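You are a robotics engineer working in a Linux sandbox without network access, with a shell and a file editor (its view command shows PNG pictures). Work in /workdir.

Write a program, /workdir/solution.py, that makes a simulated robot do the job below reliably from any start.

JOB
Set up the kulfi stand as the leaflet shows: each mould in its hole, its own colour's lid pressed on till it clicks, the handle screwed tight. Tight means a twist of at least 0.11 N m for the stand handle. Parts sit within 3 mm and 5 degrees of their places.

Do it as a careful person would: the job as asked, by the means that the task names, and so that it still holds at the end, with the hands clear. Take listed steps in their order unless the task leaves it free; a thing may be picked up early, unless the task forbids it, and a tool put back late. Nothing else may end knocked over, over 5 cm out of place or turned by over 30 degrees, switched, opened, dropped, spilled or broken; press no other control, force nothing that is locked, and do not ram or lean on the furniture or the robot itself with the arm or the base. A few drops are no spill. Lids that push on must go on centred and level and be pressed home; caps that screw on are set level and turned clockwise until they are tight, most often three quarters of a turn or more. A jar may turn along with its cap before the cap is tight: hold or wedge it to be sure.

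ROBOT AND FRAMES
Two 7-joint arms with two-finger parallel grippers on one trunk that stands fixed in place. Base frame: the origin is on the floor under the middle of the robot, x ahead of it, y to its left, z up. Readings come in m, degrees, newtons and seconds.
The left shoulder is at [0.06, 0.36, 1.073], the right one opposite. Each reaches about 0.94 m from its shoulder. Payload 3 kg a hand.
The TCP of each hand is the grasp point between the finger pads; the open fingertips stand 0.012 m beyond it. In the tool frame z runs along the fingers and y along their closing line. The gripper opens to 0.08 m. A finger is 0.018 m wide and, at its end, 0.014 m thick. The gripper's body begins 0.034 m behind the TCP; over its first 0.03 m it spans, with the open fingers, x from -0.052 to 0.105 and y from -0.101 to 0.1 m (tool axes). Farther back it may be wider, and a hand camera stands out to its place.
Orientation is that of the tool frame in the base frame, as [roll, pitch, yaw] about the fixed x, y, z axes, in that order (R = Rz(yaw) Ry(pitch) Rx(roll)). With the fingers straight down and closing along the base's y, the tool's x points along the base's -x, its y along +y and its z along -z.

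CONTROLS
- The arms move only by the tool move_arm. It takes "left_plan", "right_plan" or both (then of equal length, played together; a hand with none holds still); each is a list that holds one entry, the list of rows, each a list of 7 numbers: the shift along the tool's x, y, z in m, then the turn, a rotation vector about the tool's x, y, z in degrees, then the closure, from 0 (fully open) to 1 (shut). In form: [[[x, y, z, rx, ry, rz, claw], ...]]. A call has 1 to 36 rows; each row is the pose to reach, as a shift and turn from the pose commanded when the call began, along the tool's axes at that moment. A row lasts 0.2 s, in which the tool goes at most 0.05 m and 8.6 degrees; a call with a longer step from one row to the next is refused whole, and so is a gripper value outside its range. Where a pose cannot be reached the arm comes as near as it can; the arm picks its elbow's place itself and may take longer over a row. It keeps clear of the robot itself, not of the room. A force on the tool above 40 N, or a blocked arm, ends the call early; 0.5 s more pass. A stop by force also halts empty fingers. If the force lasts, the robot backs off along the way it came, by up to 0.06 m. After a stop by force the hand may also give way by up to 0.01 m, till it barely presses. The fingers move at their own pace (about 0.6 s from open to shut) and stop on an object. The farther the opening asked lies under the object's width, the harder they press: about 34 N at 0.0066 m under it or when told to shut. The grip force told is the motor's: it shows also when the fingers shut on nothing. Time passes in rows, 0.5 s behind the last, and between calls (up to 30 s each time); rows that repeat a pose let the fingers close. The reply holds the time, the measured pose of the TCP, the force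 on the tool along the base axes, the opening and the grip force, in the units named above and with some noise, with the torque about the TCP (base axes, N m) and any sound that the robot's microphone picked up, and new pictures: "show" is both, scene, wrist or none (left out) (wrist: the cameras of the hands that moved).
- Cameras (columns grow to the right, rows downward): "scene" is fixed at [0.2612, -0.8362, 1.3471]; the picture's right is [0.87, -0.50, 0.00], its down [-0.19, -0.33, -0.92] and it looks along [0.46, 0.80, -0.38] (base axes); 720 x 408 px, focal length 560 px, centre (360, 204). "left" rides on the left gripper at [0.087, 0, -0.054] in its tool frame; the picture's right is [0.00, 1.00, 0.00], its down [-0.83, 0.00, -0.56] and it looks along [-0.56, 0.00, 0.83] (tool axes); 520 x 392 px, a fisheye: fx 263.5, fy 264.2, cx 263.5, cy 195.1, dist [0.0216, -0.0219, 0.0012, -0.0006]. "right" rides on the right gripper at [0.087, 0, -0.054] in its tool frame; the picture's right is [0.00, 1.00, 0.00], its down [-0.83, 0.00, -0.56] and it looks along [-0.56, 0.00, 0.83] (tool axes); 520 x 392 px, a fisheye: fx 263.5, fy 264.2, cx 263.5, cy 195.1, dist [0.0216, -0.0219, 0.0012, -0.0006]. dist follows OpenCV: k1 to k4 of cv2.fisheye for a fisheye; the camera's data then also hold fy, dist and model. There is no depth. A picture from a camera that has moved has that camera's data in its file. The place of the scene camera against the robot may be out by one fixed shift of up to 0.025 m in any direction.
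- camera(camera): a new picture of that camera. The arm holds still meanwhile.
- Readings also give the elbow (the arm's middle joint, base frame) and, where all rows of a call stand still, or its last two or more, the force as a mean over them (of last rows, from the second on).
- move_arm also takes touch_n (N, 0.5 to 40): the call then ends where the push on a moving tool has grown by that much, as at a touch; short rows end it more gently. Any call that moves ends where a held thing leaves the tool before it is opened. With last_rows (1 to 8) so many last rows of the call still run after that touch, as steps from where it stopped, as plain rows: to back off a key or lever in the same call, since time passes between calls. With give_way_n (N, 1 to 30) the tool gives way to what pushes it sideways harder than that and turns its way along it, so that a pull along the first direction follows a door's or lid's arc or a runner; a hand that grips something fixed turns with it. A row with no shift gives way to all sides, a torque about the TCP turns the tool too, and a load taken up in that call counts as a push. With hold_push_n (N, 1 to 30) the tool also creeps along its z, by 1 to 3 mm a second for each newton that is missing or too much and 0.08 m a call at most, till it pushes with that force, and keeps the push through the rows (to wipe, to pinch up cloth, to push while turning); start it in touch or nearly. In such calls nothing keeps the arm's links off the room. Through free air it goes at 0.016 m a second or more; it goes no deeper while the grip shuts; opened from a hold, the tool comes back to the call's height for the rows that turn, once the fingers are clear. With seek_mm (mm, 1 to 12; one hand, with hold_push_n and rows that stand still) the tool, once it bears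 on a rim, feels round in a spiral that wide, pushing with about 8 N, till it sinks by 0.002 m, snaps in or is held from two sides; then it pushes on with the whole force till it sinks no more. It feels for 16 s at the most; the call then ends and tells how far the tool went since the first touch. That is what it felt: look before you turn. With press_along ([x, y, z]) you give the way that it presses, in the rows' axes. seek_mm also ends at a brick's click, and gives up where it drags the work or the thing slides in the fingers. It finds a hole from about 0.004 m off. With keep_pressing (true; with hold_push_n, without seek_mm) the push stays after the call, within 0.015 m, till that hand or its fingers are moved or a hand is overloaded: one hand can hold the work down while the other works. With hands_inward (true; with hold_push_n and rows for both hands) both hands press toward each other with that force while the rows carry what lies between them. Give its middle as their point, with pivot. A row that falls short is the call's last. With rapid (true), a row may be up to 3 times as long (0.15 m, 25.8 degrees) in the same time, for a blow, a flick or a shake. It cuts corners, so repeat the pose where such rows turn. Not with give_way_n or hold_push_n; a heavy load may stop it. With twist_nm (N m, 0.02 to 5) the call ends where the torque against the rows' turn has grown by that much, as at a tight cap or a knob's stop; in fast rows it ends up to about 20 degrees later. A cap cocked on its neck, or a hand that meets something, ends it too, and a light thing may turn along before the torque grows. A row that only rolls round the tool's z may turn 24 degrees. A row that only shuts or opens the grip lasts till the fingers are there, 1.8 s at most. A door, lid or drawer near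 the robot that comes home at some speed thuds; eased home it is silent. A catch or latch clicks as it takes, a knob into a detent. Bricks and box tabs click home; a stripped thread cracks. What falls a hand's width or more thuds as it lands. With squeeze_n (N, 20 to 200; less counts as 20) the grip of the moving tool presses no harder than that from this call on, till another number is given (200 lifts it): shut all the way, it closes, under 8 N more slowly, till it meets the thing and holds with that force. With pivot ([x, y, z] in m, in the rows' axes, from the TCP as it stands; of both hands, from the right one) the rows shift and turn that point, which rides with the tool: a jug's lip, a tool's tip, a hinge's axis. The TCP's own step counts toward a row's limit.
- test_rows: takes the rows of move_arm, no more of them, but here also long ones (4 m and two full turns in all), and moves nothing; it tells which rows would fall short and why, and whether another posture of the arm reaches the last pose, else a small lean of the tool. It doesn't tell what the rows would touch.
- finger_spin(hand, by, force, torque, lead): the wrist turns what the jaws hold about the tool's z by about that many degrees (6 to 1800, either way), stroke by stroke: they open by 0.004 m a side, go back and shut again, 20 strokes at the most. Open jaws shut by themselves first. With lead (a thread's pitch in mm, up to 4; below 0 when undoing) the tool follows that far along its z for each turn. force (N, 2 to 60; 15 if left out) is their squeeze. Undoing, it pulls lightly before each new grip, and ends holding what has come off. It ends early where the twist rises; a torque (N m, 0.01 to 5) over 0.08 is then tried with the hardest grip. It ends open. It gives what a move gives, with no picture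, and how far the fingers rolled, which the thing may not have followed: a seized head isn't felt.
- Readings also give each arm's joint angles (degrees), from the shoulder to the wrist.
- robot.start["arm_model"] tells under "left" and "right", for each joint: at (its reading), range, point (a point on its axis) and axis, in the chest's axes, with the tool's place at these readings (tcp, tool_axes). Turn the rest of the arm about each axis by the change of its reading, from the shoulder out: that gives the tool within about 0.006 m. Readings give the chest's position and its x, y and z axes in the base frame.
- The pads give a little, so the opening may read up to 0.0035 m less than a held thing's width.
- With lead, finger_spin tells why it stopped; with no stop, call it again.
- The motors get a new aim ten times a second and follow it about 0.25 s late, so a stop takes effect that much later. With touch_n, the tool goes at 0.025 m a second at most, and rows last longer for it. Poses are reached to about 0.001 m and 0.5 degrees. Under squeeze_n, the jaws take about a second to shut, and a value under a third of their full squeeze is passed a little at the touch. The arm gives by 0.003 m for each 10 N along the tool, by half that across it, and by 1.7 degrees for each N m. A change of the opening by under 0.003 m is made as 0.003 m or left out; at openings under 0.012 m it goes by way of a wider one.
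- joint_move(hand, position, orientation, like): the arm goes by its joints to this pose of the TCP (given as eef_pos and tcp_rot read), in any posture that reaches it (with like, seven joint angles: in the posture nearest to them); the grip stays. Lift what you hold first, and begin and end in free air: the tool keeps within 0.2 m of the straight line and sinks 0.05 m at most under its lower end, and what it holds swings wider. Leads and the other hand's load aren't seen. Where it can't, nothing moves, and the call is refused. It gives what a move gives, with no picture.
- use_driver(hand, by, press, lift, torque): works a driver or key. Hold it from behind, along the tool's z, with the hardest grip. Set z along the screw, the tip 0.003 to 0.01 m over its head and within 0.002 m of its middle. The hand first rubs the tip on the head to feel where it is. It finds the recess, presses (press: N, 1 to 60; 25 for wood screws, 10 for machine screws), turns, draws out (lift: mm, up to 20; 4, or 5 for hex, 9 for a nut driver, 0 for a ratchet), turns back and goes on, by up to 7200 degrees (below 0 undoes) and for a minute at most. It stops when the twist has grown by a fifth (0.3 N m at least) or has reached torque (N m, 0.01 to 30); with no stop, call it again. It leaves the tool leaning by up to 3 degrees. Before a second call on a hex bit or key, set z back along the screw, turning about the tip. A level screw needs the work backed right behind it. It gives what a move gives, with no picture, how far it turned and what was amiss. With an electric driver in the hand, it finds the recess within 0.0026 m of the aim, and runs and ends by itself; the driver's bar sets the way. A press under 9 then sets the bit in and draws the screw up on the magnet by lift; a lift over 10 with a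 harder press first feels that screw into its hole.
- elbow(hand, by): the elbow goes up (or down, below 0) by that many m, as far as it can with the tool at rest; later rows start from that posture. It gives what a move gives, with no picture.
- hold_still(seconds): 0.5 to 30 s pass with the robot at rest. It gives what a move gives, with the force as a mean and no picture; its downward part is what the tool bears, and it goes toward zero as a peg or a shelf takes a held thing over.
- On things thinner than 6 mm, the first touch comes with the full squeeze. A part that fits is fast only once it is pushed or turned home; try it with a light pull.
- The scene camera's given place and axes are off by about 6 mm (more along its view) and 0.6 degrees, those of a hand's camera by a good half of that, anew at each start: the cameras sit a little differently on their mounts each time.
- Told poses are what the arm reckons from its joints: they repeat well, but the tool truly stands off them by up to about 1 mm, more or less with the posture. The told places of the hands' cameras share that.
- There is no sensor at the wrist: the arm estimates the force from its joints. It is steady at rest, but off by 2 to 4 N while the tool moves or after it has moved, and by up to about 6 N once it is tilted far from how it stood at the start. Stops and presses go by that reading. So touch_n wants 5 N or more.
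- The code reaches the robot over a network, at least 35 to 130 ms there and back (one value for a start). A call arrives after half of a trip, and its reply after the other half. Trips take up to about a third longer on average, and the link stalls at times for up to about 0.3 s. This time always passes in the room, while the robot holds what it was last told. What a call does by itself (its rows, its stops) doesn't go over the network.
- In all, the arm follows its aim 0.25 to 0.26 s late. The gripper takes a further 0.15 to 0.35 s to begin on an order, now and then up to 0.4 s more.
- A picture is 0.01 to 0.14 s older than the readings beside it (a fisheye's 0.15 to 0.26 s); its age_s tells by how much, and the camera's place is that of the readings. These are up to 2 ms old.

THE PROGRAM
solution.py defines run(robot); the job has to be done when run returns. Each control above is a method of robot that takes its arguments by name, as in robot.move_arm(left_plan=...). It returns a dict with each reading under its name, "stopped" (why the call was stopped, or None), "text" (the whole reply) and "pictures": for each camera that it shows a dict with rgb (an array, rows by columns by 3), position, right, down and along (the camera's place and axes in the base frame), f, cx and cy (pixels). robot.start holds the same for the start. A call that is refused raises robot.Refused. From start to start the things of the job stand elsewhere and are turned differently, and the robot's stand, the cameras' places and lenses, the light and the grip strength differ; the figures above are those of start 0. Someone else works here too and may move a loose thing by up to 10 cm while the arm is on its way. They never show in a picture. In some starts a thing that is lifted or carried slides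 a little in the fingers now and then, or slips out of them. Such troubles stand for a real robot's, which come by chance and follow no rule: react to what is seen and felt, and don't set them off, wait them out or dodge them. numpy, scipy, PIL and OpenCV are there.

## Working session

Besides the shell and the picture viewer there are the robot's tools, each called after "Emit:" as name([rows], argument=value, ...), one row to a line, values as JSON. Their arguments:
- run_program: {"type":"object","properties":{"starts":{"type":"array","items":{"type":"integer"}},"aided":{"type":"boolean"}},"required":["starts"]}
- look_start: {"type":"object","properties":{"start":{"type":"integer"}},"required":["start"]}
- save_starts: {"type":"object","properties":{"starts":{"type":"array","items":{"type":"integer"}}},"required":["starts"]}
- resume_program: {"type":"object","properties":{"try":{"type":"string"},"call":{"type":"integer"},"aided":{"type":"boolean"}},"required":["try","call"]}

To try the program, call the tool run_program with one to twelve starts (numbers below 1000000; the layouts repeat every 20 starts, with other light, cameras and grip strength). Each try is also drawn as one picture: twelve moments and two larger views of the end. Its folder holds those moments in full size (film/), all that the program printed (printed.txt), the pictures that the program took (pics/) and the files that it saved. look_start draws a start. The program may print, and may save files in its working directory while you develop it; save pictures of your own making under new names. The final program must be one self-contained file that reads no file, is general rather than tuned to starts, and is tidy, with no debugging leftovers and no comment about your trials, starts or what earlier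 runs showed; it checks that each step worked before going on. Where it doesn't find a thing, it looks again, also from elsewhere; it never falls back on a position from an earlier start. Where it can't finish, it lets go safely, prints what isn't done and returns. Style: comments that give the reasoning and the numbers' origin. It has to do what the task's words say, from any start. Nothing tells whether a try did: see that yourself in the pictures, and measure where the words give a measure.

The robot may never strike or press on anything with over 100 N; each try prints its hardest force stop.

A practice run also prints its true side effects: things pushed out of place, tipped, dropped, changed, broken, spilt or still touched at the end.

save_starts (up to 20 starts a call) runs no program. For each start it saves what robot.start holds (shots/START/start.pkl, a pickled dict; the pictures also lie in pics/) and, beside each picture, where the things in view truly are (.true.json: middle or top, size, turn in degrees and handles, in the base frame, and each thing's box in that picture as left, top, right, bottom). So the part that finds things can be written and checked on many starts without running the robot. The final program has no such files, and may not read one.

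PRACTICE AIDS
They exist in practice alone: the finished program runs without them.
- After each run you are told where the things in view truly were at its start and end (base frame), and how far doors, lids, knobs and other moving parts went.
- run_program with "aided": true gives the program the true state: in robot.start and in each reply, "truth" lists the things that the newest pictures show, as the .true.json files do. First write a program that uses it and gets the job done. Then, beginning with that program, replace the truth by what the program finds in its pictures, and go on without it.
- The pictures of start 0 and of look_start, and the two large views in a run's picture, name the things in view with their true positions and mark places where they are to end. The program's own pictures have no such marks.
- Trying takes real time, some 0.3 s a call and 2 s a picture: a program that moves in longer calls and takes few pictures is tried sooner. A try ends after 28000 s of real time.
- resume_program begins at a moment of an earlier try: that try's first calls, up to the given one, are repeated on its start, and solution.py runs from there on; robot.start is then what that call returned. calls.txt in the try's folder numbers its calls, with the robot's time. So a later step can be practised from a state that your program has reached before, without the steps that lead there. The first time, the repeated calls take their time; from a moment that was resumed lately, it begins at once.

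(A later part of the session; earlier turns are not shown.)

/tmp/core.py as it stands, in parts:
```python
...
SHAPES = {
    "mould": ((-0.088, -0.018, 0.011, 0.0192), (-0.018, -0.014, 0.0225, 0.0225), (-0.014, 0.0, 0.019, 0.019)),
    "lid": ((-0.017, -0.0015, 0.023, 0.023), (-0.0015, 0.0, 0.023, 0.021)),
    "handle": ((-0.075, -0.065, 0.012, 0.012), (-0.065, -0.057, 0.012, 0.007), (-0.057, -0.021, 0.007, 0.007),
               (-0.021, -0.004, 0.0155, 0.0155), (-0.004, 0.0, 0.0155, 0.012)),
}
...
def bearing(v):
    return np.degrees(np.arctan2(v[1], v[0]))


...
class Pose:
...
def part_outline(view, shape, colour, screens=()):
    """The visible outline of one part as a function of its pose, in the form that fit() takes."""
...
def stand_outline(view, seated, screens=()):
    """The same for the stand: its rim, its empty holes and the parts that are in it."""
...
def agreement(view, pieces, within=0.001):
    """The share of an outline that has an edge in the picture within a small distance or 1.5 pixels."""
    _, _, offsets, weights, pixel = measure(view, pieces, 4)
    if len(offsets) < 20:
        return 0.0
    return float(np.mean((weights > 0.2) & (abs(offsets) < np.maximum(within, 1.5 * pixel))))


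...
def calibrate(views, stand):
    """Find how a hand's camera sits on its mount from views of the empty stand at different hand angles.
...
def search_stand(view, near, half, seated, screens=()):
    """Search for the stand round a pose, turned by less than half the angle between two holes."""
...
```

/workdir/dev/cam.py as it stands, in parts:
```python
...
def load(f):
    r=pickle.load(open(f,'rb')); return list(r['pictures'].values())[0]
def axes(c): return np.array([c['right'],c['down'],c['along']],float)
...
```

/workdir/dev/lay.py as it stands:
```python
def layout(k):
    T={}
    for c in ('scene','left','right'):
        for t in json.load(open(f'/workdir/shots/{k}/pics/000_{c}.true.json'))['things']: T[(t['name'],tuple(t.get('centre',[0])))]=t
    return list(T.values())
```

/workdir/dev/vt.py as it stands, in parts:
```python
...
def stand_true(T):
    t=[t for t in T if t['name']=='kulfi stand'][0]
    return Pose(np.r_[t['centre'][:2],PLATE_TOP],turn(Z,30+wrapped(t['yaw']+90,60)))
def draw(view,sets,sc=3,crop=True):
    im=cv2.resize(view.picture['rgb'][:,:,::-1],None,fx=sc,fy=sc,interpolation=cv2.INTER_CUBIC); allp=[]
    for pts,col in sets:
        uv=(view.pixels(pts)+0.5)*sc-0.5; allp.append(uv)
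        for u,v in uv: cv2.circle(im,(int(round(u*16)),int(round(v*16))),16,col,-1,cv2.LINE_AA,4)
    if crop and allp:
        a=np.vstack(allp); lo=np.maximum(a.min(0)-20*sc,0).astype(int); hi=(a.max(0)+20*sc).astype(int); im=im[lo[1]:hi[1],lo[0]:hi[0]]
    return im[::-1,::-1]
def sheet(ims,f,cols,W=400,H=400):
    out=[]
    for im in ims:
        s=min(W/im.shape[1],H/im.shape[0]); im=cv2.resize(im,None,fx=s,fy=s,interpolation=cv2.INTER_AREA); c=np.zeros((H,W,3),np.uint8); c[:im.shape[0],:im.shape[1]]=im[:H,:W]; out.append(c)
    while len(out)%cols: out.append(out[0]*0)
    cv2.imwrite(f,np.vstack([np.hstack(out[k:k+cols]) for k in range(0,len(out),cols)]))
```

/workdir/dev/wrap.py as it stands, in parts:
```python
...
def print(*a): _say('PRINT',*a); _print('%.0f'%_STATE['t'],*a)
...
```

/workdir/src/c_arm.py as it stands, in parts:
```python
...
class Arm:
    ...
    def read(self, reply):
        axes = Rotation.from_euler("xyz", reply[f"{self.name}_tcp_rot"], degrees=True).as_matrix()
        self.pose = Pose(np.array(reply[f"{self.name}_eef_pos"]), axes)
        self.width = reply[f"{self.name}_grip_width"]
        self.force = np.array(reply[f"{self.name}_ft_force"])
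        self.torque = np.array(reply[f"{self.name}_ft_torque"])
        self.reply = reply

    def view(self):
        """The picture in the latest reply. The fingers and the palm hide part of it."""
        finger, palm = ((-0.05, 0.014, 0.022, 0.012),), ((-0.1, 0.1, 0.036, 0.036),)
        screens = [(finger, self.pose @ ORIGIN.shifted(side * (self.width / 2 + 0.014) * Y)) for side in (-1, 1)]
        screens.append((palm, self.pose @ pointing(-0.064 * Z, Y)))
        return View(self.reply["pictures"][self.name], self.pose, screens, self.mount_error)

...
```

View /workdir/runs/010_start16/film.png

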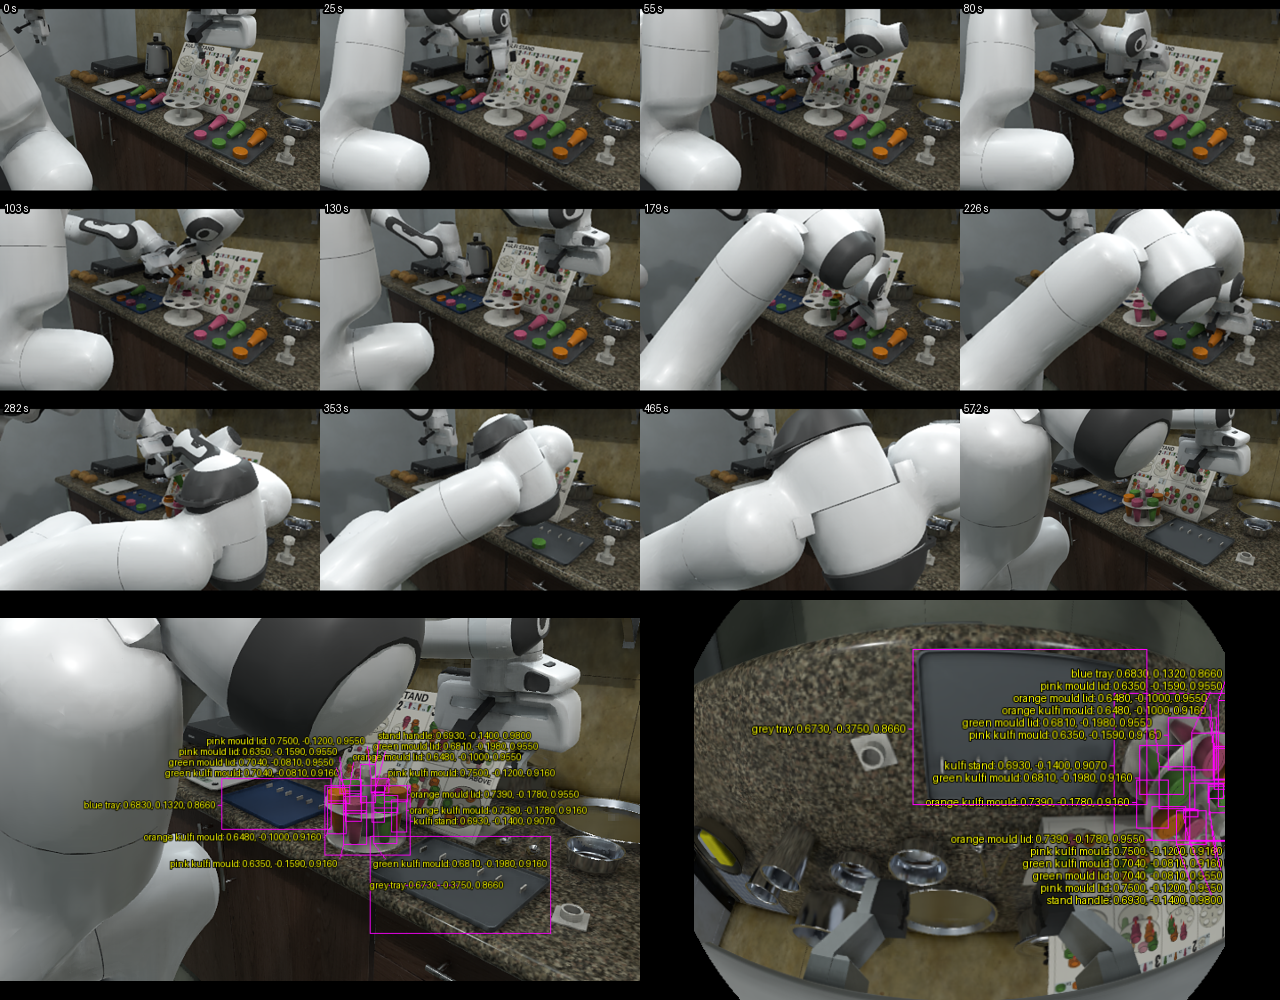

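```bash
cd /workdir; grep -E "PICK|PLACE|HELD|STAND|SEATED|CAL|PRINT|LOOSE" runs/010_start16/log.txt | cut -c1-190 | head -150
```

```text
  12.2 #4 CAL left [-1.9, 0.0, -1.9] [0.17, 0.1, 0.06] err [-0.1, -2.0, -0.8] tilt 0.0/0
  25.3 #9 CAL right [-3.5, -0.4, 1.9] [-0.25, 0.14, 0.15] err [-0.9, -1.2, 0.2] tilt 0.0/0
  31.6 #12 LOOSE [('mp', [767.0, 48.0, 889.0]), ('mo', [770.0, 127.0, 888.0]), ('mg', [774.0, 208.0, 887.0]), ('lp', [621.0, 131.0, 881.0]), ('lo', [623.0, 211.0, 881.0]), ('lg', [619.0, 51.
  31.6 #12 PLACE right mould 0 merit 12.0 yaw 20 lean 10
  34.3 #13 PICK left mould pink merit 10.2 [19.0, 0.0, 0.0] err [-1.2, -2.0, -0.2] tilt 81.0/81
  36.9 #14 PICK left mould pink merit 10.2 [13.0, -0.0, -7.0] err [0.2, -1.4, -0.6] tilt 81.0/81
  50.2 #20 HELD mould q 0.24 change [9.7, 0.8, 14.1] 17.2 | fit err [-1.5, 5.5, -8.1] tilt 53.3/36 | prior err [-2.7, -0.8, -0.7] tilt 35.9/36 
  55.6 #22 HELD mould q 0.20 change [12.4, -0.1, 16.4] 13.5 | fit err [-0.8, -2.7, -8.3] tilt 67.4/36 | prior err [-0.7, -4.9, 3.0] tilt 53.8/36 
  66.3 #27 PLACE right mould 0 merit 12.0 yaw 20 lean 10
  69.7 #28 HELD mould q 0.12 change [7.1, -0.7, 8.2] 10.9 | fit err [-9.1, -5.9, -8.4] tilt 11.0/14 | prior err [3.7, -0.2, 0.1] tilt 0.1/14 
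  69.7 #28 STAND q 0.85 moved 0.5 err [-1.1, -1.4, 0.0] tilt 0.0/0 yaw 26.8
  79.6 #33 STAND q 0.90 moved 3.2 err [-1.0, -0.1, -0.0] tilt 0.0/0 yaw 27.0
  79.6 #33 SEATED 0 mould True q 1.00 [-0.6, -0.2, -0.0]
  79.6 #33 PLACE right mould 5 merit 12.0 yaw 45 lean 10
  82.2 #34 PICK left mould orange merit 12.0 [-1.0, -10.0, 0.0] err [0.8, -2.8, -1.4] tilt 81.0/81
  84.4 #35 PICK left mould orange merit 12.0 [-1.0, -10.0, 0.0] err [0.5, -1.7, -0.9] tilt 81.0/81
  96.7 #41 HELD mould q 0.95 change [-1.6, -0.0, 0.3] -2.7 | fit err [0.2, -4.8, 1.1] tilt 33.1/36 | prior err [-0.2, -2.0, 1.1] tilt 35.8/36 
 101.6 #43 HELD mould q 0.92 change [3.9, -0.4, -2.0] 2.6 | fit err [-0.4, 0.9, 0.2] tilt 35.8/36 | prior err [0.1, -4.6, 1.1] tilt 33.1/36 
 112.5 #48 PLACE right mould 5 merit 12.0 yaw 45 lean 10
 115.0 #49 HELD mould q 1.00 change [-1.3, 0.2, 0.2] 0.5 | fit err [1.4, 0.7, -0.4] tilt 0.8/0 | prior err [0.9, -0.1, -0.5] tilt 0.2/0 
 115.0 #49 STAND q 0.83 moved 0.8 err [-0.5, 0.2, 0.2] tilt 0.0/0 yaw 26.8
 124.1 #54 STAND q 0.81 moved 2.1 err [-0.5, -0.7, 0.3] tilt 0.0/0 yaw 26.0
 124.1 #54 SEATED 5 mould True q 1.00 [0.2, -0.4, -0.4]
 124.1 #54 PLACE right mould 4 merit 12.0 yaw 15 lean 10
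 127.4 #55 PICK left mould green merit 12.0 [-1.0, -10.0, 0.0] err [3.6, -2.6, -1.6] tilt 81.0/80
 129.9 #56 PICK left mould green merit 12.0 [-1.0, -10.0, 0.0] err [2.5, -1.8, -1.0] tilt 81.0/80
 142.5 #62 HELD mould q 0.75 change [-0.5, 0.1, 1.4] -1.6 | fit err [-0.1, -5.4, 0.4] tilt 34.5/36 | prior err [-0.5, -2.9, 1.5] tilt 36.1/36 
 148.2 #64 HELD mould q 0.82 change [3.1, -0.3, -2.9] 3.1 | fit err [-0.2, 0.8, 1.0] tilt 37.6/36 | prior err [-0.2, -5.3, 0.4] tilt 34.5/36 
 158.7 #69 PLACE right mould 4 merit 12.0 yaw 15 lean 10
 162.1 #70 HELD mould q 0.87 change [-1.6, 0.3, 1.7] -0.4 | fit err [3.4, 0.1, -1.0] tilt 0.7/2 | prior err [1.4, -0.5, 0.4] tilt 0.4/2 
 162.1 #70 STAND q 0.86 moved 0.7 err [-0.0, -0.5, 0.5] tilt 0.0/0 yaw 26.1
 171.5 #75 STAND q 0.84 moved 3.2 err [0.1, -1.3, 0.8] tilt 0.0/0 yaw 25.0
 171.5 #75 SEATED 4 mould True q 1.00 [0.2, -0.3, -0.0]
 171.5 #75 PLACE left mould 3 merit 12.0 yaw -40 lean 10
 172.3 #76 PICK right mould pink merit 2.1 [-18.0, -0.0, 14.0] err [0.2, -0.7, -0.5] tilt 81.0/81
 175.2 #77 PICK right mould pink merit 3.4 [-18.0, -0.0, 14.0] err [-0.5, -1.0, 0.9] tilt 81.0/81
 188.2 #83 HELD mould q 0.92 change [-4.3, 0.5, -0.5] -3.8 | fit err [-0.2, 1.8, 0.2] tilt 32.5/36 | prior err [0.5, -3.3, -1.5] tilt 36.2/36 
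 193.2 #85 HELD mould q 0.91 change [4.1, 0.3, -1.9] 4.0 | fit err [-0.6, -4.6, 0.5] tilt 36.5/36 | prior err [-0.4, 2.2, 0.3] tilt 32.5/36 
 202.8 #90 PLACE left mould 3 merit 12.0 yaw -40 lean 10
 205.6 #91 HELD mould q 0.89 change [-0.2, -0.9, 0.0] -0.7 | fit err [2.6, -3.9, -2.6] tilt 0.7/1 | prior err [2.7, -2.6, -2.7] tilt 0.0/1 
 205.6 #91 STAND q 0.80 moved 1.6 err [-1.0, -2.3, 0.5] tilt 0.0/0 yaw 24.9
 215.2 #96 STAND q 0.82 moved 3.1 err [-1.8, -1.2, 0.1] tilt 0.1/0 yaw 24.0
 215.2 #96 SEATED 3 mould True q 0.96 [-0.3, -0.1, -0.2]
 215.2 #96 PLACE left mould 2 merit 12.0 yaw -55 lean 10
 217.8 #97 PICK right mould orange merit 12.0 [10.0, 0.0, 0.0] err [0.0, -1.5, -1.1] tilt 81.0/80
 220.2 #98 PICK right mould orange merit 12.0 [10.0, 0.0, 0.0] err [-0.3, -0.9, 1.4] tilt 81.0/80
 232.3 #104 HELD mould q 0.24 change [9.3, 0.6, 14.5] 14.6 | fit err [1.1, -5.8, -8.5] tilt 51.1/36 | prior err [1.8, -1.2, 0.5] tilt 36.3/36 
 237.7 #106 HELD mould q 0.64 change [-0.2, -0.1, -2.3] 1.8 | fit err [-0.6, -0.5, 1.9] tilt 42.1/36 | prior err [-0.6, 2.0, -0.8] tilt 40.3/36 
 247.5 #111 PLACE left mould 2 merit 12.0 yaw -55 lean 10
 250.1 #112 HELD mould q 0.60 change [-1.5, -1.2, 2.2] 0.1 | fit err [1.7, -3.2, -1.6] tilt 0.3/6 | prior err [1.8, -0.9, 0.3] tilt 0.2/6 
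 250.1 #112 STAND q 0.85 moved 0.4 err [-2.0, -1.4, -0.1] tilt 0.1/0 yaw 24.0
 259.2 #117 STAND q 0.83 moved 0.5 err [-2.1, -1.2, -0.5] tilt 0.1/0 yaw 23.8
 259.2 #117 SEATED 2 mould True q 0.98 [0.4, -0.2, -0.1]
 259.2 #117 PLACE left mould 1 merit 12.0 yaw -20 lean 10
 261.6 #118 PICK right mould green merit 12.0 [-0.0, -10.0, 0.0] err [-0.4, -1.3, -0.4] tilt 81.0/80
 264.1 #119 PICK right mould green merit 12.0 [-0.0, -10.0, 0.0] err [-0.5, -1.4, 1.4] tilt 81.0/80
 276.7 #125 HELD mould q 0.96 change [-2.6, 0.3, 0.6] -2.5 | fit err [-0.2, 1.4, 0.9] tilt 33.5/36 | prior err [0.4, -2.1, 0.2] tilt 36.0/36 
 281.7 #127 HELD mould q 0.78 change [3.9, 0.2, -1.2] 2.9 | fit err [-0.5, -3.8, -0.3] tilt 36.4/36 | prior err [-0.2, 1.2, 0.9] tilt 33.5/36 
 292.6 #132 PLACE left mould 1 merit 12.0 yaw -20 lean 10
 295.8 #133 HELD mould q 0.18 change [7.0, 0.9, 8.8] 12.9 | fit err [-9.9, 5.9, -8.1] tilt 13.1/3 | prior err [4.2, -0.4, 0.6] tilt 0.1/3 
 295.8 #133 STAND q 0.88 moved 0.8 err [-1.6, -1.7, -0.7] tilt 0.1/0 yaw 23.7
 305.5 #138 STAND q 0.83 moved 0.7 err [-0.6, -2.3, -0.8] tilt 0.1/0 yaw 23.9
 305.5 #138 SEATED 1 mould True q 0.94 [-0.4, 0.1, -0.5]
 310.9 #140 LOOSE [('lp', [621.0, 130.0, 880.0]), ('lo', [623.0, 210.0, 881.0]), ('lg', [619.0, 51.0, 880.0]), ('lp', [610.0, -296.0, 882.0]), ('lo', [610.0, -457.0, 881.0]), ('lg', [610.0, 
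 310.9 #140 PLACE right lid 0 merit 11.5 yaw -55 lean 15
 313.7 #141 PICK right lid pink merit 12.0 [10.0, -15.0, 0.0] err [-0.8, -1.1, 0.8] tilt 0.0/0
 316.2 #142 PICK right lid pink merit 12.0 [10.0, -15.0, 0.0] err [-2.4, -1.1, 2.5] tilt 0.1/0
 322.9 #146 PLACE right lid 0 merit 11.5 yaw -55 lean 15
 326.9 #147 HELD lid q 0.75 change [-0.3, -0.6, 0.3] 0.0 | fit err [-1.6, 1.0, 2.1] tilt 0.2/0 | prior err [-1.3, 1.6, 2.3] tilt 0.1/0 kept
 326.9 #147 STAND q 0.74 moved 2.3 err [-1.2, -0.9, 0.5] tilt 0.1/0 yaw 24.4
 336.5 #153 STAND q 0.69 moved 1.1 err [-1.6, -0.4, 1.0] tilt 0.1/0 yaw 24.2
 336.5 #153 SEATED 0 lid True q 0.97 [1.4, 0.8, 1.2]
 336.5 #153 PLACE right lid 5 merit 12.0 yaw 45 lean 10
 337.3 #154 PICK right lid orange merit 12.0 [0.0, -10.0, 0.0] err [-0.8, -1.7, -0.1] tilt 0.0/0
 341.1 #155 PICK right lid orange merit 12.0 [0.0, -10.0, 0.0] err [-1.9, -1.4, 1.8] tilt 0.1/0
 348.1 #159 PLACE right lid 5 merit 12.0 yaw 45 lean 10
 351.9 #160 HELD lid q 0.95 change [0.4, 0.0, 0.3] -0.7 | fit err [-0.9, -2.2, 1.9] tilt 0.7/0 | prior err [-0.7, -2.0, 2.3] tilt 0.1/0 kept
 351.9 #160 STAND q 0.79 moved 1.2 err [-1.0, -1.2, 1.1] tilt 0.1/0 yaw 24.0
 361.8 #166 STAND q 0.79 moved 1.4 err [-0.1, -1.7, 1.7] tilt 0.0/0 yaw 24.2
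 361.8 #166 SEATED 5 lid True q 0.96 [-0.0, -0.2, 0.2]
 361.8 #166 PLACE right lid 4 merit 12.0 yaw 10 lean 10
 362.7 #167 PICK right lid green merit 12.0 [0.0, -10.0, 0.0] err [-0.7, -1.1, -0.2] tilt 0.0/0
 365.9 #168 PICK right lid green merit 12.0 [0.0, -10.0, 0.0] err [-1.7, -1.5, 1.8] tilt 0.1/0
 372.7 #172 PLACE right lid 4 merit 12.0 yaw 10 lean 10
 375.9 #173 HELD lid q 0.95 change [0.0, 0.0, -0.1] -0.4 | fit err [-1.0, -1.0, 1.7] tilt 0.5/0 | prior err [-1.0, -1.0, 1.6] tilt 0.2/0 kept
 375.9 #173 STAND q 0.85 moved 0.9 err [-0.5, -1.9, 1.4] tilt 0.0/0 yaw 23.9
 385.7 #179 STAND q 0.83 moved 0.9 err [-0.5, -2.0, 1.6] tilt 0.0/0 yaw 24.6
 385.7 #179 SEATED 4 lid True q 0.99 [-0.4, -0.0, 0.2]
 385.7 #179 PLACE left lid 3 merit 12.0 yaw -50 lean 10
 388.0 #180 PICK left lid pink merit 12.0 [0.0, -10.0, 0.0] err [-0.1, -1.6, -1.3] tilt 0.0/0
 390.0 #181 PICK left lid pink merit 12.0 [0.0, -10.0, 0.0] err [0.9, -0.9, -0.5] tilt 0.0/0
 397.1 #185 PLACE left lid 3 merit 12.0 yaw -50 lean 10
 400.8 #186 HELD lid q 0.90 change [0.9, -0.7, -0.9] -1.2 | fit err [-0.7, -1.3, -0.1] tilt 1.4/0 | prior err [0.4, -1.5, -0.8] tilt 0.3/0 kept
 400.8 #186 STAND q 0.73 moved 1.3 err [-1.5, -1.9, 1.1] tilt 0.0/0 yaw 24.5
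 410.7 #192 STAND q 0.78 moved 0.5 err [-1.7, -0.8, 1.1] tilt 0.0/0 yaw 24.6
 410.7 #192 SEATED 3 lid True q 0.93 [-0.5, 0.1, -0.0]
 410.7 #192 PLACE left lid 2 merit 12.0 yaw 45 lean 10
 411.6 #193 PICK left lid orange merit 12.0 [0.0, -10.0, 0.0] err [-0.2, -1.6, -0.9] tilt 0.0/0
 415.3 #194 PICK left lid orange merit 12.0 [0.0, -10.0, 0.0] err [-0.5, -1.0, -0.3] tilt 0.0/0
 422.2 #198 PLACE left lid 2 merit 12.0 yaw 45 lean 10
 425.9 #199 HELD lid q 0.97 change [1.6, -0.6, -1.1] -1.1 | fit err [-0.9, -1.1, -0.5] tilt 1.3/0 | prior err [-0.2, 0.5, -1.3] tilt 0.2/0 
 425.9 #199 STAND q 0.81 moved 1.9 err [-0.3, -0.6, 1.1] tilt 0.0/0 yaw 25.0
 436.0 #205 STAND q 0.81 moved 1.4 err [-0.8, -1.2, 0.8] tilt 0.0/0 yaw 24.5
 436.0 #205 SEATED 2 lid True q 0.97 [0.4, -0.2, 0.1]
 436.0 #205 PLACE left lid 1 merit 12.0 yaw -15 lean 10
 436.9 #206 PICK left lid green merit 12.0 [0.0, -10.0, 0.0] err [-0.8, -2.3, -1.4] tilt 0.0/0
 439.9 #207 PICK left lid green merit 12.0 [0.0, -10.0, 0.0] err [1.1, -2.0, -1.8] tilt 0.0/0
 446.7 #211 PLACE left lid 1 merit 12.0 yaw -15 lean 10
 449.7 #212 HELD lid q 0.69 change [1.0, -0.6, -1.4] -1.1 | fit err [-0.3, -1.1, -0.3] tilt 0.8/1 | prior err [0.8, -0.9, -1.5] tilt 0.2/1 kept
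 449.7 #212 STAND q 0.72 moved 0.8 err [-1.1, -1.0, 1.2] tilt 0.0/0 yaw 24.2
 459.5 #218 STAND q 0.76 moved 0.4 err [-0.9, -1.0, 1.0] tilt 0.0/0 yaw 24.2
 459.5 #218 SEATED 1 lid True q 0.98 [-0.6, -0.8, -0.0]
 459.5 #218 PLACE right handle None merit 12.0 yaw 20 lean 10
 462.6 #219 PICK right handle white merit 12.0 [0.0, -10.0, 0.0] err [-0.3, -2.9, 0.1] tilt 0.0/0
 464.8 #220 PICK right handle white merit 12.0 [0.0, -10.0, 0.0] err [0.5, -0.8, 0.3] tilt 0.0/0
 471.6 #224 PLACE right handle None merit 12.0 yaw 20 lean 10
 475.4 #225 HELD handle q 0.70 change [0.1, -0.2, -2.0] -1.5 | fit err [2.2, -0.5, 1.3] tilt 1.6/0 | prior err [1.7, -0.5, -0.6] tilt 0.1/0 kept
 475.4 #225 STAND q 0.87 moved 1.0 err [-0.5, -1.7, 1.6] tilt 0.0/0 yaw 24.2
 485.7 #231 STAND q 0.82 moved 1.6 err [0.2, -1.2, 1.9] tilt 0.0/0 yaw 24.3
 567.8 #272 STAND q 0.79 moved 7.0 err [0.1, -0.3, 1.9] tilt 0.0/0 yaw 18.8
 572.0 #274 PRINT {0: 'lid', 5: 'lid', 4: 'lid', 3: 'lid', 2: 'lid', 1: 'lid', None: 'handle'} {0, 1, 2, 3, 4, 5} True
```

```bash
cd /workdir && cat dev/vt.py; cut -c1-260 runs/010_start0/log.txt | tail -42
```

```text
import sys,pickle,glob,json,time
for _f in ('a_geom','b_vision'): exec(open(f'/workdir/src/{_f}.py').read())
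exec(open('/workdir/dev/lay.py').read())
np.set_printoptions(suppress=True,precision=2,linewidth=200)
def L(f):
    r=pickle.load(open(f,'rb')); return list(r['pictures'].values())[0], r
def stand_true(T):
    t=[t for t in T if t['name']=='kulfi stand'][0]
    return Pose(np.r_[t['centre'][:2],PLATE_TOP],turn(Z,30+wrapped(t['yaw']+90,60)))
def draw(view,sets,sc=3,crop=True):
    im=cv2.resize(view.picture['rgb'][:,:,::-1],None,fx=sc,fy=sc,interpolation=cv2.INTER_CUBIC); allp=[]
    for pts,col in sets:
        uv=(view.pixels(pts)+0.5)*sc-0.5; allp.append(uv)
        for u,v in uv: cv2.circle(im,(int(round(u*16)),int(round(v*16))),16,col,-1,cv2.LINE_AA,4)
    if crop and allp:
        a=np.vstack(allp); lo=np.maximum(a.min(0)-20*sc,0).astype(int); hi=(a.max(0)+20*sc).astype(int); im=im[lo[1]:hi[1],lo[0]:hi[0]]
    return im[::-1,::-1]
def sheet(ims,f,cols,W=400,H=400):
    out=[]
    for im in ims:
        s=min(W/im.shape[1],H/im.shape[0]); im=cv2.resize(im,None,fx=s,fy=s,interpolation=cv2.INTER_AREA); c=np.zeros((H,W,3),np.uint8); c[:im.shape[0],:im.shape[1]]=im[:H,:W]; out.append(c)
    while len(out)%cols: out.append(out[0]*0)
    cv2.imwrite(f,np.vstack([np.hstack(out[k:k+cols]) for k in range(0,len(out),cols)]))
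  71.9 #31 PLACE left mould 0 merit 12.0 yaw -25 lean 15
  73.1 #32     l set_mould/line_up 3  [772.7, 38.6, 1061.4] [179.7, 4.2, 155.1] w 0.0409 F [0.6, -0.7, -1.1] T -0.03 q [31.0, 48.0, -13.0, 50.0, 10.0, 79.0, -4.0] left joints allow a turn about the tool's z of: [210.0, -130.0] miss [0.6, 0.3, -0.1]
  73.1 #32 VIEW 14 left set_mould/line_up
  73.1 #32 HELD mould q 0.10 change [7.9, 0.1, 8.0] 13.6 | fit err [-2.8, -4.2, -15.6] tilt 13.7/25 | prior err [13.1, -11.8, -8.2] tilt 0.1/25 
  73.1 #32 STAND q 0.82 moved 0.5 err [-1.5, -0.6, 0.3] tilt 0.0/0 yaw 30.3
  74.7 #33     l set_mould 1  [786.4, 31.7, 1050.9] [179.6, 3.7, 154.6] w 0.0409 F [0.3, -0.6, 0.6] T -0.12 q [28.0, 58.0, -12.0, 33.0, 10.0, 86.0, -3.0] left hand out of reach, approached as far as the arm can: row 1 (row 1: the arm is stretched; short by 0.0
  74.7 #33 PRINT Setback: the left arm fell short.
  76.1 #34     l recover/let_go 2  [786.3, 31.7, 1050.9] [179.6, 3.7, 154.6] w 0.0799 F [0.2, -0.3, 0.8] T -0.13 q [28.0, 58.0, -12.0, 33.0, 10.0, 86.0, -3.0] left joints allow a turn about the tool's z of: [210.0, -120.0]
  77.0 #35     l recover 1  [784.9, 33.0, 1056.4] [179.6, 3.7, 154.6] w 0.0799 F [0.0, -1.6, 0.6] T -0.05 q [27.0, 64.0, -12.0, 20.0, 10.0, 92.0, -2.0] left hand out of reach, approached as far as the arm can: row 1 (row 1: the arm is stretched; short by 0.034
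  77.0 #35 Traceback (most recent call last):
  File "solution.py", line 1126, in attempt
    step(*arguments)
    ~~~~^^^^^^^^^^^^
  File "solution.py", line 1014, in set_mould
    taker.move(seat.shifted(0.08 * Z))
    ~~~~~~~~~~^^^^^^^^^^^^^^^^^^^^^^^^
  File "solution.py", line 622, in move
    raise Setback(f"the {self.name} arm fell short")
<run_path>.Setback: the left arm fell short

During handling of the above exception, another exception occurred:

Traceback (most recent call last):
  File "solution.py", line 1218, in run
    try: _run(_Robot(robot))
         ~~~~^^^^^^^^^^^^^^^
  File "solution.py", line 1150, in run
    job.work()
    ~~~~~~~~^^
  File "solution.py", line 1137, in work
    self.attempt(self.set_mould, hole)
    ~~~~~~~~~~~~^^^^^^^^^^^^^^^^^^^^^^
  File "solution.py", line 1130, in attempt
    self.recover()
    ~~~~~~~~~~~~^^
  File "solution.py", line 1119, in recover
    arm.move(arm.aim.backed(0.04))
    ~~~~~~~~^^^^^^^^^^^^^^^^^^^^^^
  File "solution.py", line 622, in move
    raise Setback(f"the {self.name} arm fell short")
<run_path>.Setback: the left arm fell short
```

```bash
cd /workdir && cut -c1-240 runs/010_start7/log.txt | head -12;  cut -c1-240 runs/010_start12/log.txt | head -22
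```

```text
   0.0 #0 VIEW 0 left prepare/find_stand
   0.0 #0 VIEW 1 right prepare/find_stand
   2.2 #1     r prepare/park 6  [675.8, -273.9, 1112.1] [179.9, 4.9, 179.9] w 0.08 F [-0.5, -0.7, -1.4] T 0.0 q [10.0, 8.0, -2.0, 103.0, -0.0, 64.0, 8.0] right joints allow a turn about the tool's z of: [110.0, -220.0] miss [0.9, -0.3, 0.0]
   5.2 #2     l prepare/calibrate_camera 12  [745.1, 37.1, 1056.9] [-180.0, 12.2, 110.1] w 0.08 F [-1.5, -1.6, 0.5] T -0.17 q [12.0, 36.0, 16.0, 73.0, -0.0, 64.0, -45.0] left joints allow a turn about the tool's z of: [180.0, -170.0] miss [
   5.2 #2 VIEW 2 left prepare/calibrate_camera
   8.2 #3     l prepare/calibrate_camera 12  [744.3, 36.6, 1057.0] [179.8, 5.2, 180.0] w 0.08 F [-2.8, -1.0, 1.9] T -0.05 q [26.0, 38.0, 1.0, 66.0, -3.0, 71.0, 27.0] left joints allow a turn about the tool's z of: [250.0, -100.0] miss [-0.6
   8.2 #3 VIEW 3 left prepare/calibrate_camera
  10.8 #4     l prepare/calibrate_camera 10  [745.0, 35.7, 1057.2] [179.8, 7.9, -125.0] w 0.08 F [-1.6, -1.7, 1.5] T -0.06 q [33.0, 43.0, -9.0, 58.0, -2.0, 78.0, 81.0] left joints allow a turn about the tool's z of: [300.0, -40.0] miss [0.1
  10.8 #4 VIEW 4 left prepare/calibrate_camera
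  10.8 #4 PRINT Setback: the left camera's views of the stand do not agree.
  11.7 #5     l recover 1  [742.4, 32.4, 1096.4] [179.8, 7.9, -125.1] w 0.08 F [-3.0, -2.7, 1.5] T 0.07 q [33.0, 43.0, -9.0, 51.0, -1.0, 85.0, 81.0] left joints allow a turn about the tool's z of: [300.0, -40.0] miss [0.6, 0.9, -0.4]
  12.8 #6     r recover 2  [671.3, -273.4, 1151.8] [180.0, 5.1, 179.9] w 0.08 F [-1.1, -0.2, -2.3] T 0.02 q [10.0, 7.0, -2.0, 99.0, -1.0, 69.0, 8.0] right joints allow a turn about the tool's z of: [110.0, -220.0] miss [-0.6, 0.4, -0.1]
   0.0 #0 VIEW 0 left prepare/find_stand
   0.0 #0 VIEW 1 right prepare/find_stand
   1.5 #1     r prepare/park 3  [527.0, -332.8, 1110.9] [-179.9, 5.1, -179.8] w 0.08 F [0.4, 1.1, 0.6] T 0.03 q [3.0, -18.0, 1.0, 134.0, -0.0, 60.0, 3.0] right joints allow a turn about the tool's z of: [120.0, -220.0] miss [-0.3, -0.6, -1.
   4.4 #2     l prepare/calibrate_camera 12  [597.5, -22.3, 1056.8] [-179.9, 12.1, 110.1] w 0.08 F [-0.3, -0.4, -1.2] T 0.17 q [19.0, 16.0, 17.0, 104.0, 3.0, 52.0, -38.0] left joints allow a turn about the tool's z of: [200.0, -160.0] miss 
   4.4 #2 VIEW 2 left prepare/calibrate_camera
   7.4 #3     l prepare/calibrate_camera 12  [597.0, -22.3, 1057.2] [179.9, 5.1, -179.9] w 0.08 F [0.1, -0.9, 0.2] T 0.08 q [30.0, 18.0, 7.0, 98.0, -6.0, 60.0, 39.0] left joints allow a turn about the tool's z of: [270.0, -80.0] miss [-0.3,
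   7.4 #3 VIEW 3 left prepare/calibrate_camera
   9.9 #4     l prepare/calibrate_camera 10  [597.2, -22.4, 1057.2] [-179.8, 8.0, -125.2] w 0.08 F [-0.2, -0.9, 0.7] T 0.14 q [38.0, 20.0, 0.0, 93.0, -9.0, 67.0, 96.0] left joints allow a turn about the tool's z of: [320.0, -20.0] miss [-0.
   9.9 #4 VIEW 4 left prepare/calibrate_camera
   9.9 #4 CAL left [2.2, -1.5, -0.2] [-0.27, 0.06, 0.07] err [-0.4, 1.5, 0.2] tilt 0.0/0
  12.5 #5     l prepare/park 9  [525.9, 291.3, 1111.9] [-179.8, 4.8, 180.0] w 0.08 F [-0.3, -1.5, -0.7] T 0.16 q [23.0, -18.0, -13.0, 133.0, -5.0, 60.0, 12.0] left joints allow a turn about the tool's z of: [260.0, -110.0] miss [-0.7, -0.2,
  13.2 #6     l prepare/park 1  [527.1, 292.1, 1112.6] [180.0, 4.8, -179.9] w 0.08 F [-0.6, -0.6, 0.1] T 0.23 q [22.0, -18.0, -13.0, 132.0, -6.0, 60.0, 13.0] left joints allow a turn about the tool's z of: [260.0, -110.0] miss [0.5, 0.6, 0.
  16.1 #7     r prepare/calibrate_camera 12  [596.6, -18.6, 1057.5] [179.7, 12.0, -110.1] w 0.08 F [1.2, 0.1, -0.2] T 0.02 q [19.0, 11.0, 12.0, 109.0, 7.0, 51.0, -43.0] right joints allow a turn about the tool's z of: [160.0, -170.0] miss [
  16.1 #7 VIEW 5 right prepare/calibrate_camera
  19.1 #8     r prepare/calibrate_camera 12  [596.9, -18.8, 1057.5] [-179.9, 5.1, 179.8] w 0.08 F [0.3, 0.1, 0.4] T 0.02 q [29.0, 14.0, 5.0, 104.0, -5.0, 58.0, 36.0] right joints allow a turn about the tool's z of: [80.0, -250.0] miss [0.3,
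  19.1 #8 VIEW 6 right prepare/calibrate_camera
  21.6 #9     r prepare/calibrate_camera 10  [597.0, -18.6, 1057.5] [-179.8, 7.9, 125.2] w 0.08 F [-0.7, 1.7, 0.5] T -0.01 q [35.0, 16.0, -0.0, 100.0, -9.0, 65.0, 93.0] right joints allow a turn about the tool's z of: [30.0, -310.0] miss [0
  21.6 #9 VIEW 7 right prepare/calibrate_camera
  21.6 #9 PRINT Setback: the right camera's views of the stand do not agree.
  22.7 #10     l recover 2  [523.4, 292.2, 1152.9] [-180.0, 4.9, -179.9] w 0.08 F [0.0, -0.1, -0.4] T 0.11 q [25.0, -20.0, -14.0, 128.0, -6.0, 66.0, 14.0] left joints allow a turn about the tool's z of: [260.0, -110.0] miss [-0.0, 0.4, 0.6]
  23.7 #11     r recover 2  [592.8, -13.7, 1097.7] [-179.8, 7.9, 125.2] w 0.08 F [-0.9, 1.1, -0.8] T -0.18 q [35.0, 14.0, -0.0, 96.0, -8.0, 70.0, 93.0] right joints allow a turn about the tool's z of: [30.0, -310.0] miss [-0.9, 0.3, 0.7]
  24.6 #12     l recover/park 2  [526.1, 291.6, 1111.9] [179.7, 5.1, -180.0] w 0.08 F [-0.4, -1.0, 1.8] T 0.21 q [24.0, -18.0, -14.0, 133.0, -7.0, 60.0, 14.0] left joints allow a turn about the tool's z of: [260.0, -110.0] miss [-0.5, 0.1, 
```

```bash
cd /workdir && cat >> dev/vt.py <<'EOF'
exec(open('/workdir/src/c_arm.py').read())
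def PP(p): return None if p is None else Pose(np.array(p[0]),np.array(p[1]))
def views(run):
    out=[]
    for d in pickle.load(open(f'/workdir/runs/{run}/views.pkl','rb')):
        pic=dict(d['pic']); pic['rgb']=cv2.imdecode(pic['rgb'],cv2.IMREAD_COLOR)
        a=Arm.__new__(Arm); a.name=d['hand']; a.pose=PP(d['tool']); a.width=d['width']; a.mount_error=PP(d['mount']); a.reply={'pictures':{a.name:pic}}
        v=a.view(); v.d=d; v.stand=PP(d['stand']); v.seated=d['seated']; v.who=d['who']; v.truth=d['truth']
        v.held={k:(x[0],x[1],PP(x[2]),PP(x[3])) for k,x in d['held'].items()}; out.append(v)
    return out
EOF
cat > /tmp/t1.py <<'EOF'
exec(open('/workdir/dev/vt.py').read())
ims=[]
for run,ks in (('010_start7',(2,3,4)),('010_start12',(5,6,7))):
    V=views(run); vs=[V[k] for k in ks]; st=vs[0].stand; T=stand_true(vs[1].truth)
    print('prior',(st.at-T.at)*1e3,bearing(st.axes[:,0]),bearing(T.axes[:,0]))
    q,s=search_stand(vs[1],st,0.12,{}); print(q,(s.at-T.at)*1e3,bearing(s.axes[:,0]))
    q,e,s2=calibrate(vs,s); print(q,e.at*1e3,(s2.at-T.at)*1e3,bearing(s2.axes[:,0]),[agreement(v,stand_outline(v,{})(s2)) for v in vs])
    for v in vs: ims.append(draw(v,[(stand_outline(v,{})(s2)[0][1],(0,0,255))]))
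sheet(ims,'v/a.png',3)
EOF
python3 /tmp/t1.py
```

```text
prior [-0.12  6.42  0.08] 30.08591448544276 29.999999999999996
0.28974358974358977 [ 1.55 -2.09  0.14] 29.86368258254772
0.8179487179487179 [ 1.49 -2.17  5.73] [0.7  0.97 0.17] 29.962591518616 [0.8854166666666666, 0.8205128205128205, 0.847769028871391]
prior [-0.43  1.45  0.22] 47.560124094820864 46.99999999999999
0.28717948717948716 [1.03 0.67 0.32] 47.460305707525166
0.7941176470588235 [-0.16 -2.39  7.18] [0.21 0.7  0.36] 47.14339722541718 [0.7973333333333333, 0.8333333333333334, 0.9025641025641026]
```

View /workdir/v/a.png

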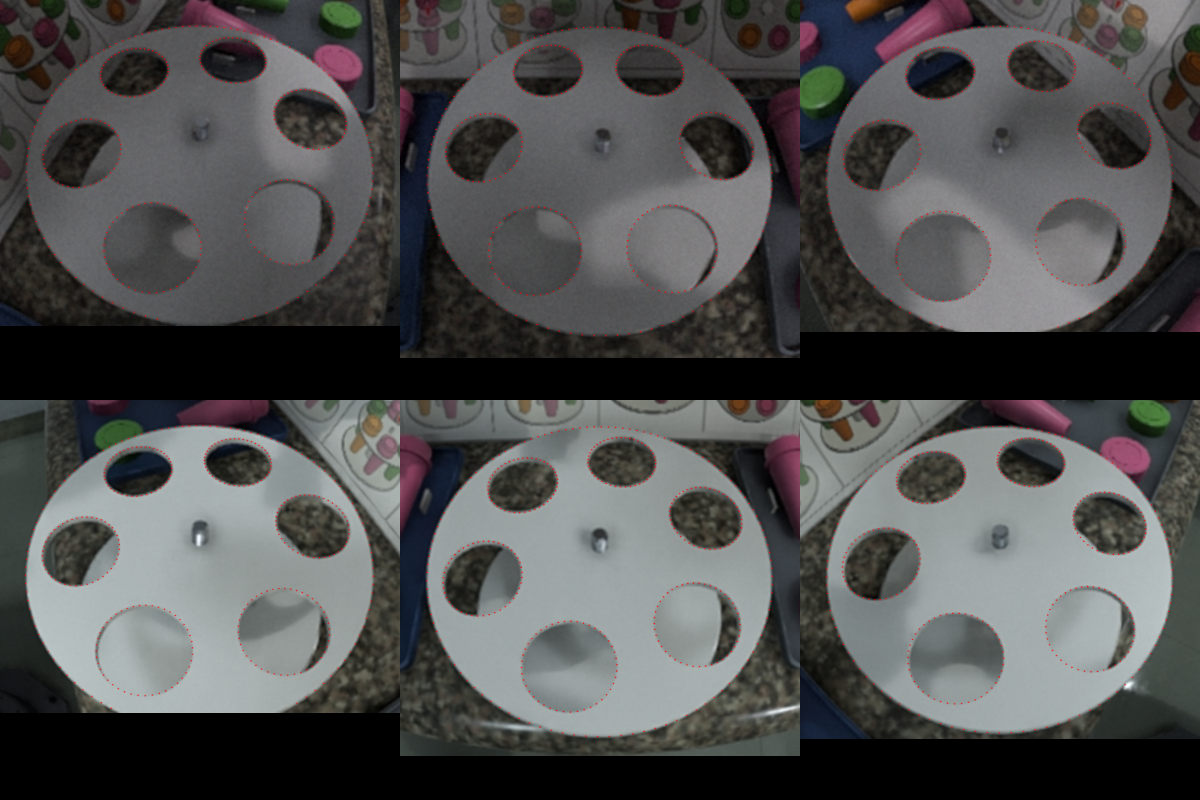

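```bash
cd /workdir && cut -c1-250 runs/010_start0/log.txt | sed -n '20,58p' | sed 's/ [a-z]* joints allow.*\] miss/ miss/' | cut -c1-215
cat > /tmp/t2.py <<'EOF'
exec(open('/workdir/dev/vt.py').read())
ims=[]
for run in ('010_start0','010_start16'):
  V=views(run); n=0
  for k,v in enumerate(V):
    if v.held and ('hand_over' in v.who or 'line_up' in v.who) and list(v.held.values())[0][0]=='mould':
        (kind,col,loc,tool),=v.held.values(); p=tool@loc
        ims.append(draw(v,[(part_outline(v,SHAPES[kind],col)(p)[0][1],(255,255,0))])); n+=1
        if n>=9: break
sheet(ims,'v/a.png',6,266,400)
EOF
python3 /tmp/t2.py
```

```text
  25.2 #10     r prepare/park 9  [673.9, -311.6, 1113.9] [-180.0, 5.0, -179.9] w 0.0799 F [0.5, 0.4, -1.3] T 0.1 q [13.0, 8.0, -9.0, 104.0, 1.0, 64.0, 4.0] miss [0.1, 0.6, 0.8]
  26.4 #11     l prepare/survey 3  [674.4, 308.0, 1112.9] [179.9, 4.9, -179.9] w 0.0799 F [-0.3, -1.0, 0.4] T 0.08 q [14.0, 8.0, -9.0, 104.0, 1.0, 64.0, 4.0] miss [0.6, 0.2, -0.2]
  26.4 #11 VIEW 8 left prepare/survey
  29.7 #12     r prepare/survey 3  [673.2, -312.3, 1112.8] [-180.0, 5.1, -179.9] w 0.0799 F [0.0, 1.5, -0.7] T 0.15 q [13.0, 7.0, -9.0, 104.0, 1.0, 63.0, 4.0] miss [-0.6, -0.1, -0.3]
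  29.7 #12 VIEW 9 right prepare/survey
  29.7 #12 LOOSE [('mp', [825.0, 149.0, 889.0]), ('mo', [827.0, 228.0, 888.0]), ('mg', [828.0, 308.0, 887.0]), ('lp', [678.0, 229.0, 881.0]), ('lo', [678.0, 309.0, 881.0]), ('lg', [677.0, 149.0, 880.0]), ('mp', [816
  29.7 #12 PLACE left mould 0 merit 12.0 yaw -25 lean 15
  32.6 #13     l set_mould/park 1  [674.4, 308.0, 1112.9] [179.9, 4.9, -179.9] w 0.0799 F [-0.3, -1.1, 0.4] T 0.08 q [14.0, 8.0, -9.0, 104.0, 1.0, 64.0, 4.0] miss [0.6, 0.2, -0.2]
  32.6 #13 PICK right mould pink merit 12.0 [-15.0, 0.0, 0.0] err [0.9, 0.1, -0.4] tilt 81.0/81
  35.2 #14     r set_mould/pick 10  [784.8, -197.8, 958.3] [180.0, 0.0, 165.2] w 0.0799 F [-1.1, 0.8, 0.3] T 0.16 q [17.0, 42.0, -6.0, 73.0, 4.0, 65.0, 25.0] miss [0.4, -0.9, -0.2]
  35.2 #14 VIEW 10 right set_mould/pick
  35.2 #14 PICK right mould pink merit 12.0 [-15.0, 0.0, 0.0] err [0.5, -0.2, 1.2] tilt 81.0/81
  36.5 #15     r set_mould/pick 1  [783.8, -197.5, 940.3] [-179.9, -0.1, 164.7] w 0.0659 F [-0.9, -0.9, -0.7] T -0.03 q [17.0, 43.0, -6.0, 74.0, 5.0, 63.0, 26.0] miss [-0.1, -0.3, 0.2]
  39.3 #16     r set_mould/pick 11 {'touch_n': 10} [784.4, -197.4, 889.5] [-179.9, -0.1, 164.7] w 0.0659 F [0.6, -0.1, 0.5] T 0.39 q [17.0, 47.0, -6.0, 76.0, 5.0, 58.0, 26.0] miss [0.5,
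  41.8 #17     r set_mould/pick/take 2 {'squeeze_n': 24} [784.4, -197.2, 889.8] [-179.9, -0.1, 165.3] w 0.0346 F [0.8, -0.8, -0.6] T 0.27 q [17.0, 47.0, -6.0, 76.0, 5.0, 58.0, 25.0] right joints allow a turn about t
  42.8 #18     r set_mould/pick 2  [784.4, -197.2, 920.5] [-179.9, -0.1, 165.2] w 0.0346 F [-0.3, -0.3, -0.9] T 0.1 q [17.0, 44.0, -6.0, 75.0, 5.0, 61.0, 25.0] miss [0.2, 0.1, 0.7]
  47.1 #19     r set_mould/hand_over 18  [703.7, -4.2, 1068.5] [-179.8, 44.9, -89.8] w 0.0346 F [0.1, 1.6, -0.3] T 0.27 q [-2.0, 29.0, 29.0, 91.0, 37.0, 50.0, -89.0] miss [-0.1, -0.1, -
  48.2 #20     r set_mould/hand_over 3  [703.5, -4.3, 1068.6] [-179.8, 44.9, -89.9] w 0.0346 F [-0.1, 1.7, -0.2] T 0.25 q [-2.0, 29.0, 29.0, 91.0, 37.0, 50.0, -89.0] miss [-0.3, -0.2, -
  48.2 #20 VIEW 11 right set_mould/hand_over
  48.2 #20 HELD mould q 0.05 change [8.6, -0.0, 15.5] 14.0 | fit err [-2.4, -5.4, -9.4] tilt 50.2/36 | prior err [-2.5, -2.3, 0.3] tilt 36.0/36 kept
  52.6 #21     l set_mould/hand_over 18  [703.0, 44.2, 1128.1] [179.5, 50.8, 89.6] w 0.064 F [-0.6, -3.8, -1.9] T -0.11 q [11.0, 22.0, 7.0, 91.0, 53.0, 62.0, -98.0] miss [-0.4, -0.4, 0.0
  52.6 #21 VIEW 12 left set_mould/hand_over
  53.6 #22     r set_mould/hand_over 2  [703.5, -4.0, 1068.5] [-179.8, 44.9, -89.9] w 0.0346 F [-0.2, 1.3, -0.2] T 0.07 q [-2.0, 29.0, 29.0, 91.0, 37.0, 50.0, -89.0] right joints allow a turn about the tool's z of: 
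  53.6 #22 HELD mould q 0.15 change [8.2, -0.4, 13.8] 17.3 | fit err [-2.0, -7.7, -5.9] tilt 53.6/36 | prior err [-2.5, -2.0, 0.2] tilt 36.0/36 
  55.0 #23     l set_mould/hand_over 2  [702.7, 34.6, 1105.9] [-179.8, 62.6, 90.1] w 0.064 F [1.1, -1.7, -0.8] T -0.13 q [7.0, 24.0, 10.0, 94.0, 67.0, 62.0, -108.0] miss [0.4, -0.1, 0.7]
  56.8 #24     l set_mould/hand_over 6 {'touch_n': 10} [701.4, 16.1, 1087.9] [-179.7, 62.6, 90.2] w 0.064 F [-0.4, -3.2, -0.1] T -0.05 q [10.0, 26.0, 9.0, 94.0, 69.0, 61.0, -109.0] miss 
  59.2 #25     l set_mould/hand_over/take 2 {'squeeze_n': 24} [702.2, 15.8, 1087.7] [-179.8, 62.6, 90.2] w 0.04 F [3.6, -1.9, 0.2] T -0.22 q [10.0, 26.0, 9.0, 94.0, 69.0, 61.0, -109.0] left joints allow a turn about
  60.6 #26     r set_mould/hand_over/let_go 2  [702.9, -4.5, 1068.3] [-179.7, 44.9, -89.7] w 0.0596 F [-0.4, 1.1, -0.4] T 0.15 q [-2.0, 29.0, 29.0, 91.0, 37.0, 50.0, -89.0] right joints allow a turn about the tool's
  64.4 #27     r set_mould/hand_over 16  [672.9, -312.3, 1112.8] [179.9, 5.2, 180.0] w 0.0596 F [-0.3, 2.1, 1.2] T 0.11 q [-4.0, 7.0, 9.0, 104.0, -2.0, 63.0, 6.0] miss [-0.9, -0.1, -0.3
  64.4 #27 PLACE left mould 0 merit 12.0 yaw -25 lean 15
  67.5 #28     l set_mould/line_up 13  [795.1, 27.8, 1061.5] [-179.7, 14.9, 155.0] w 0.0409 F [1.2, -0.7, -1.2] T -0.03 q [36.0, 45.0, -20.0, 60.0, 17.0, 63.0, -8.0] miss [-0.3, -0.3, 0.
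  67.5 #28 VIEW 13 left set_mould/line_up
  67.5 #28 HELD mould q 0.16 change [9.0, -0.3, 8.4] 14.1 | fit err [-8.8, -0.4, -13.8] tilt 14.4/13 | prior err [7.1, -7.4, -4.8] tilt 0.3/13 
  67.5 #28 STAND q 0.81 moved 1.3 err [-1.4, -0.6, 0.8] tilt 0.0/0 yaw 30.3
  68.9 #29     l set_mould 2  [794.2, 28.3, 1042.6] [179.8, 5.3, 154.7] w 0.0409 F [-0.8, -1.2, -0.7] T -0.01 q [28.0, 65.0, -17.0, 22.0, 16.0, 88.0, -3.0] miss [-0.7, 0.3, 1.1]
  70.9 #30     l set_mould 15 {'touch_n': 10} [793.9, 28.2, 1023.2] [179.8, 5.0, 155.1] w 0.0409 F [1.2, -1.3, 0.0] T -0.16 q [29.0, 57.0, -12.0, 39.0, 10.0, 80.0, -3.0] left joints allow a turn about the tool's z o
  71.9 #31     l set_mould 2  [775.8, 37.3, 1060.9] [179.7, 5.0, 155.1] w 0.0409 F [1.6, -1.6, -1.2] T -0.07 q [31.0, 48.0, -13.0, 50.0, 10.0, 78.0, -4.0] miss [0.1, 0.9, -0.6]
  71.9 #31 PLACE left mould 0 merit 12.0 yaw -25 lean 15
  73.1 #32     l set_mould/line_up 3  [772.7, 38.6, 1061.4] [179.7, 4.2, 155.1] w 0.0409 F [0.6, -0.7, -1.1] T -0.03 q [31.0, 48.0, -13.0, 50.0, 10.0, 79.0, -4.0] miss [0.6, 0.3, -0.1]
```

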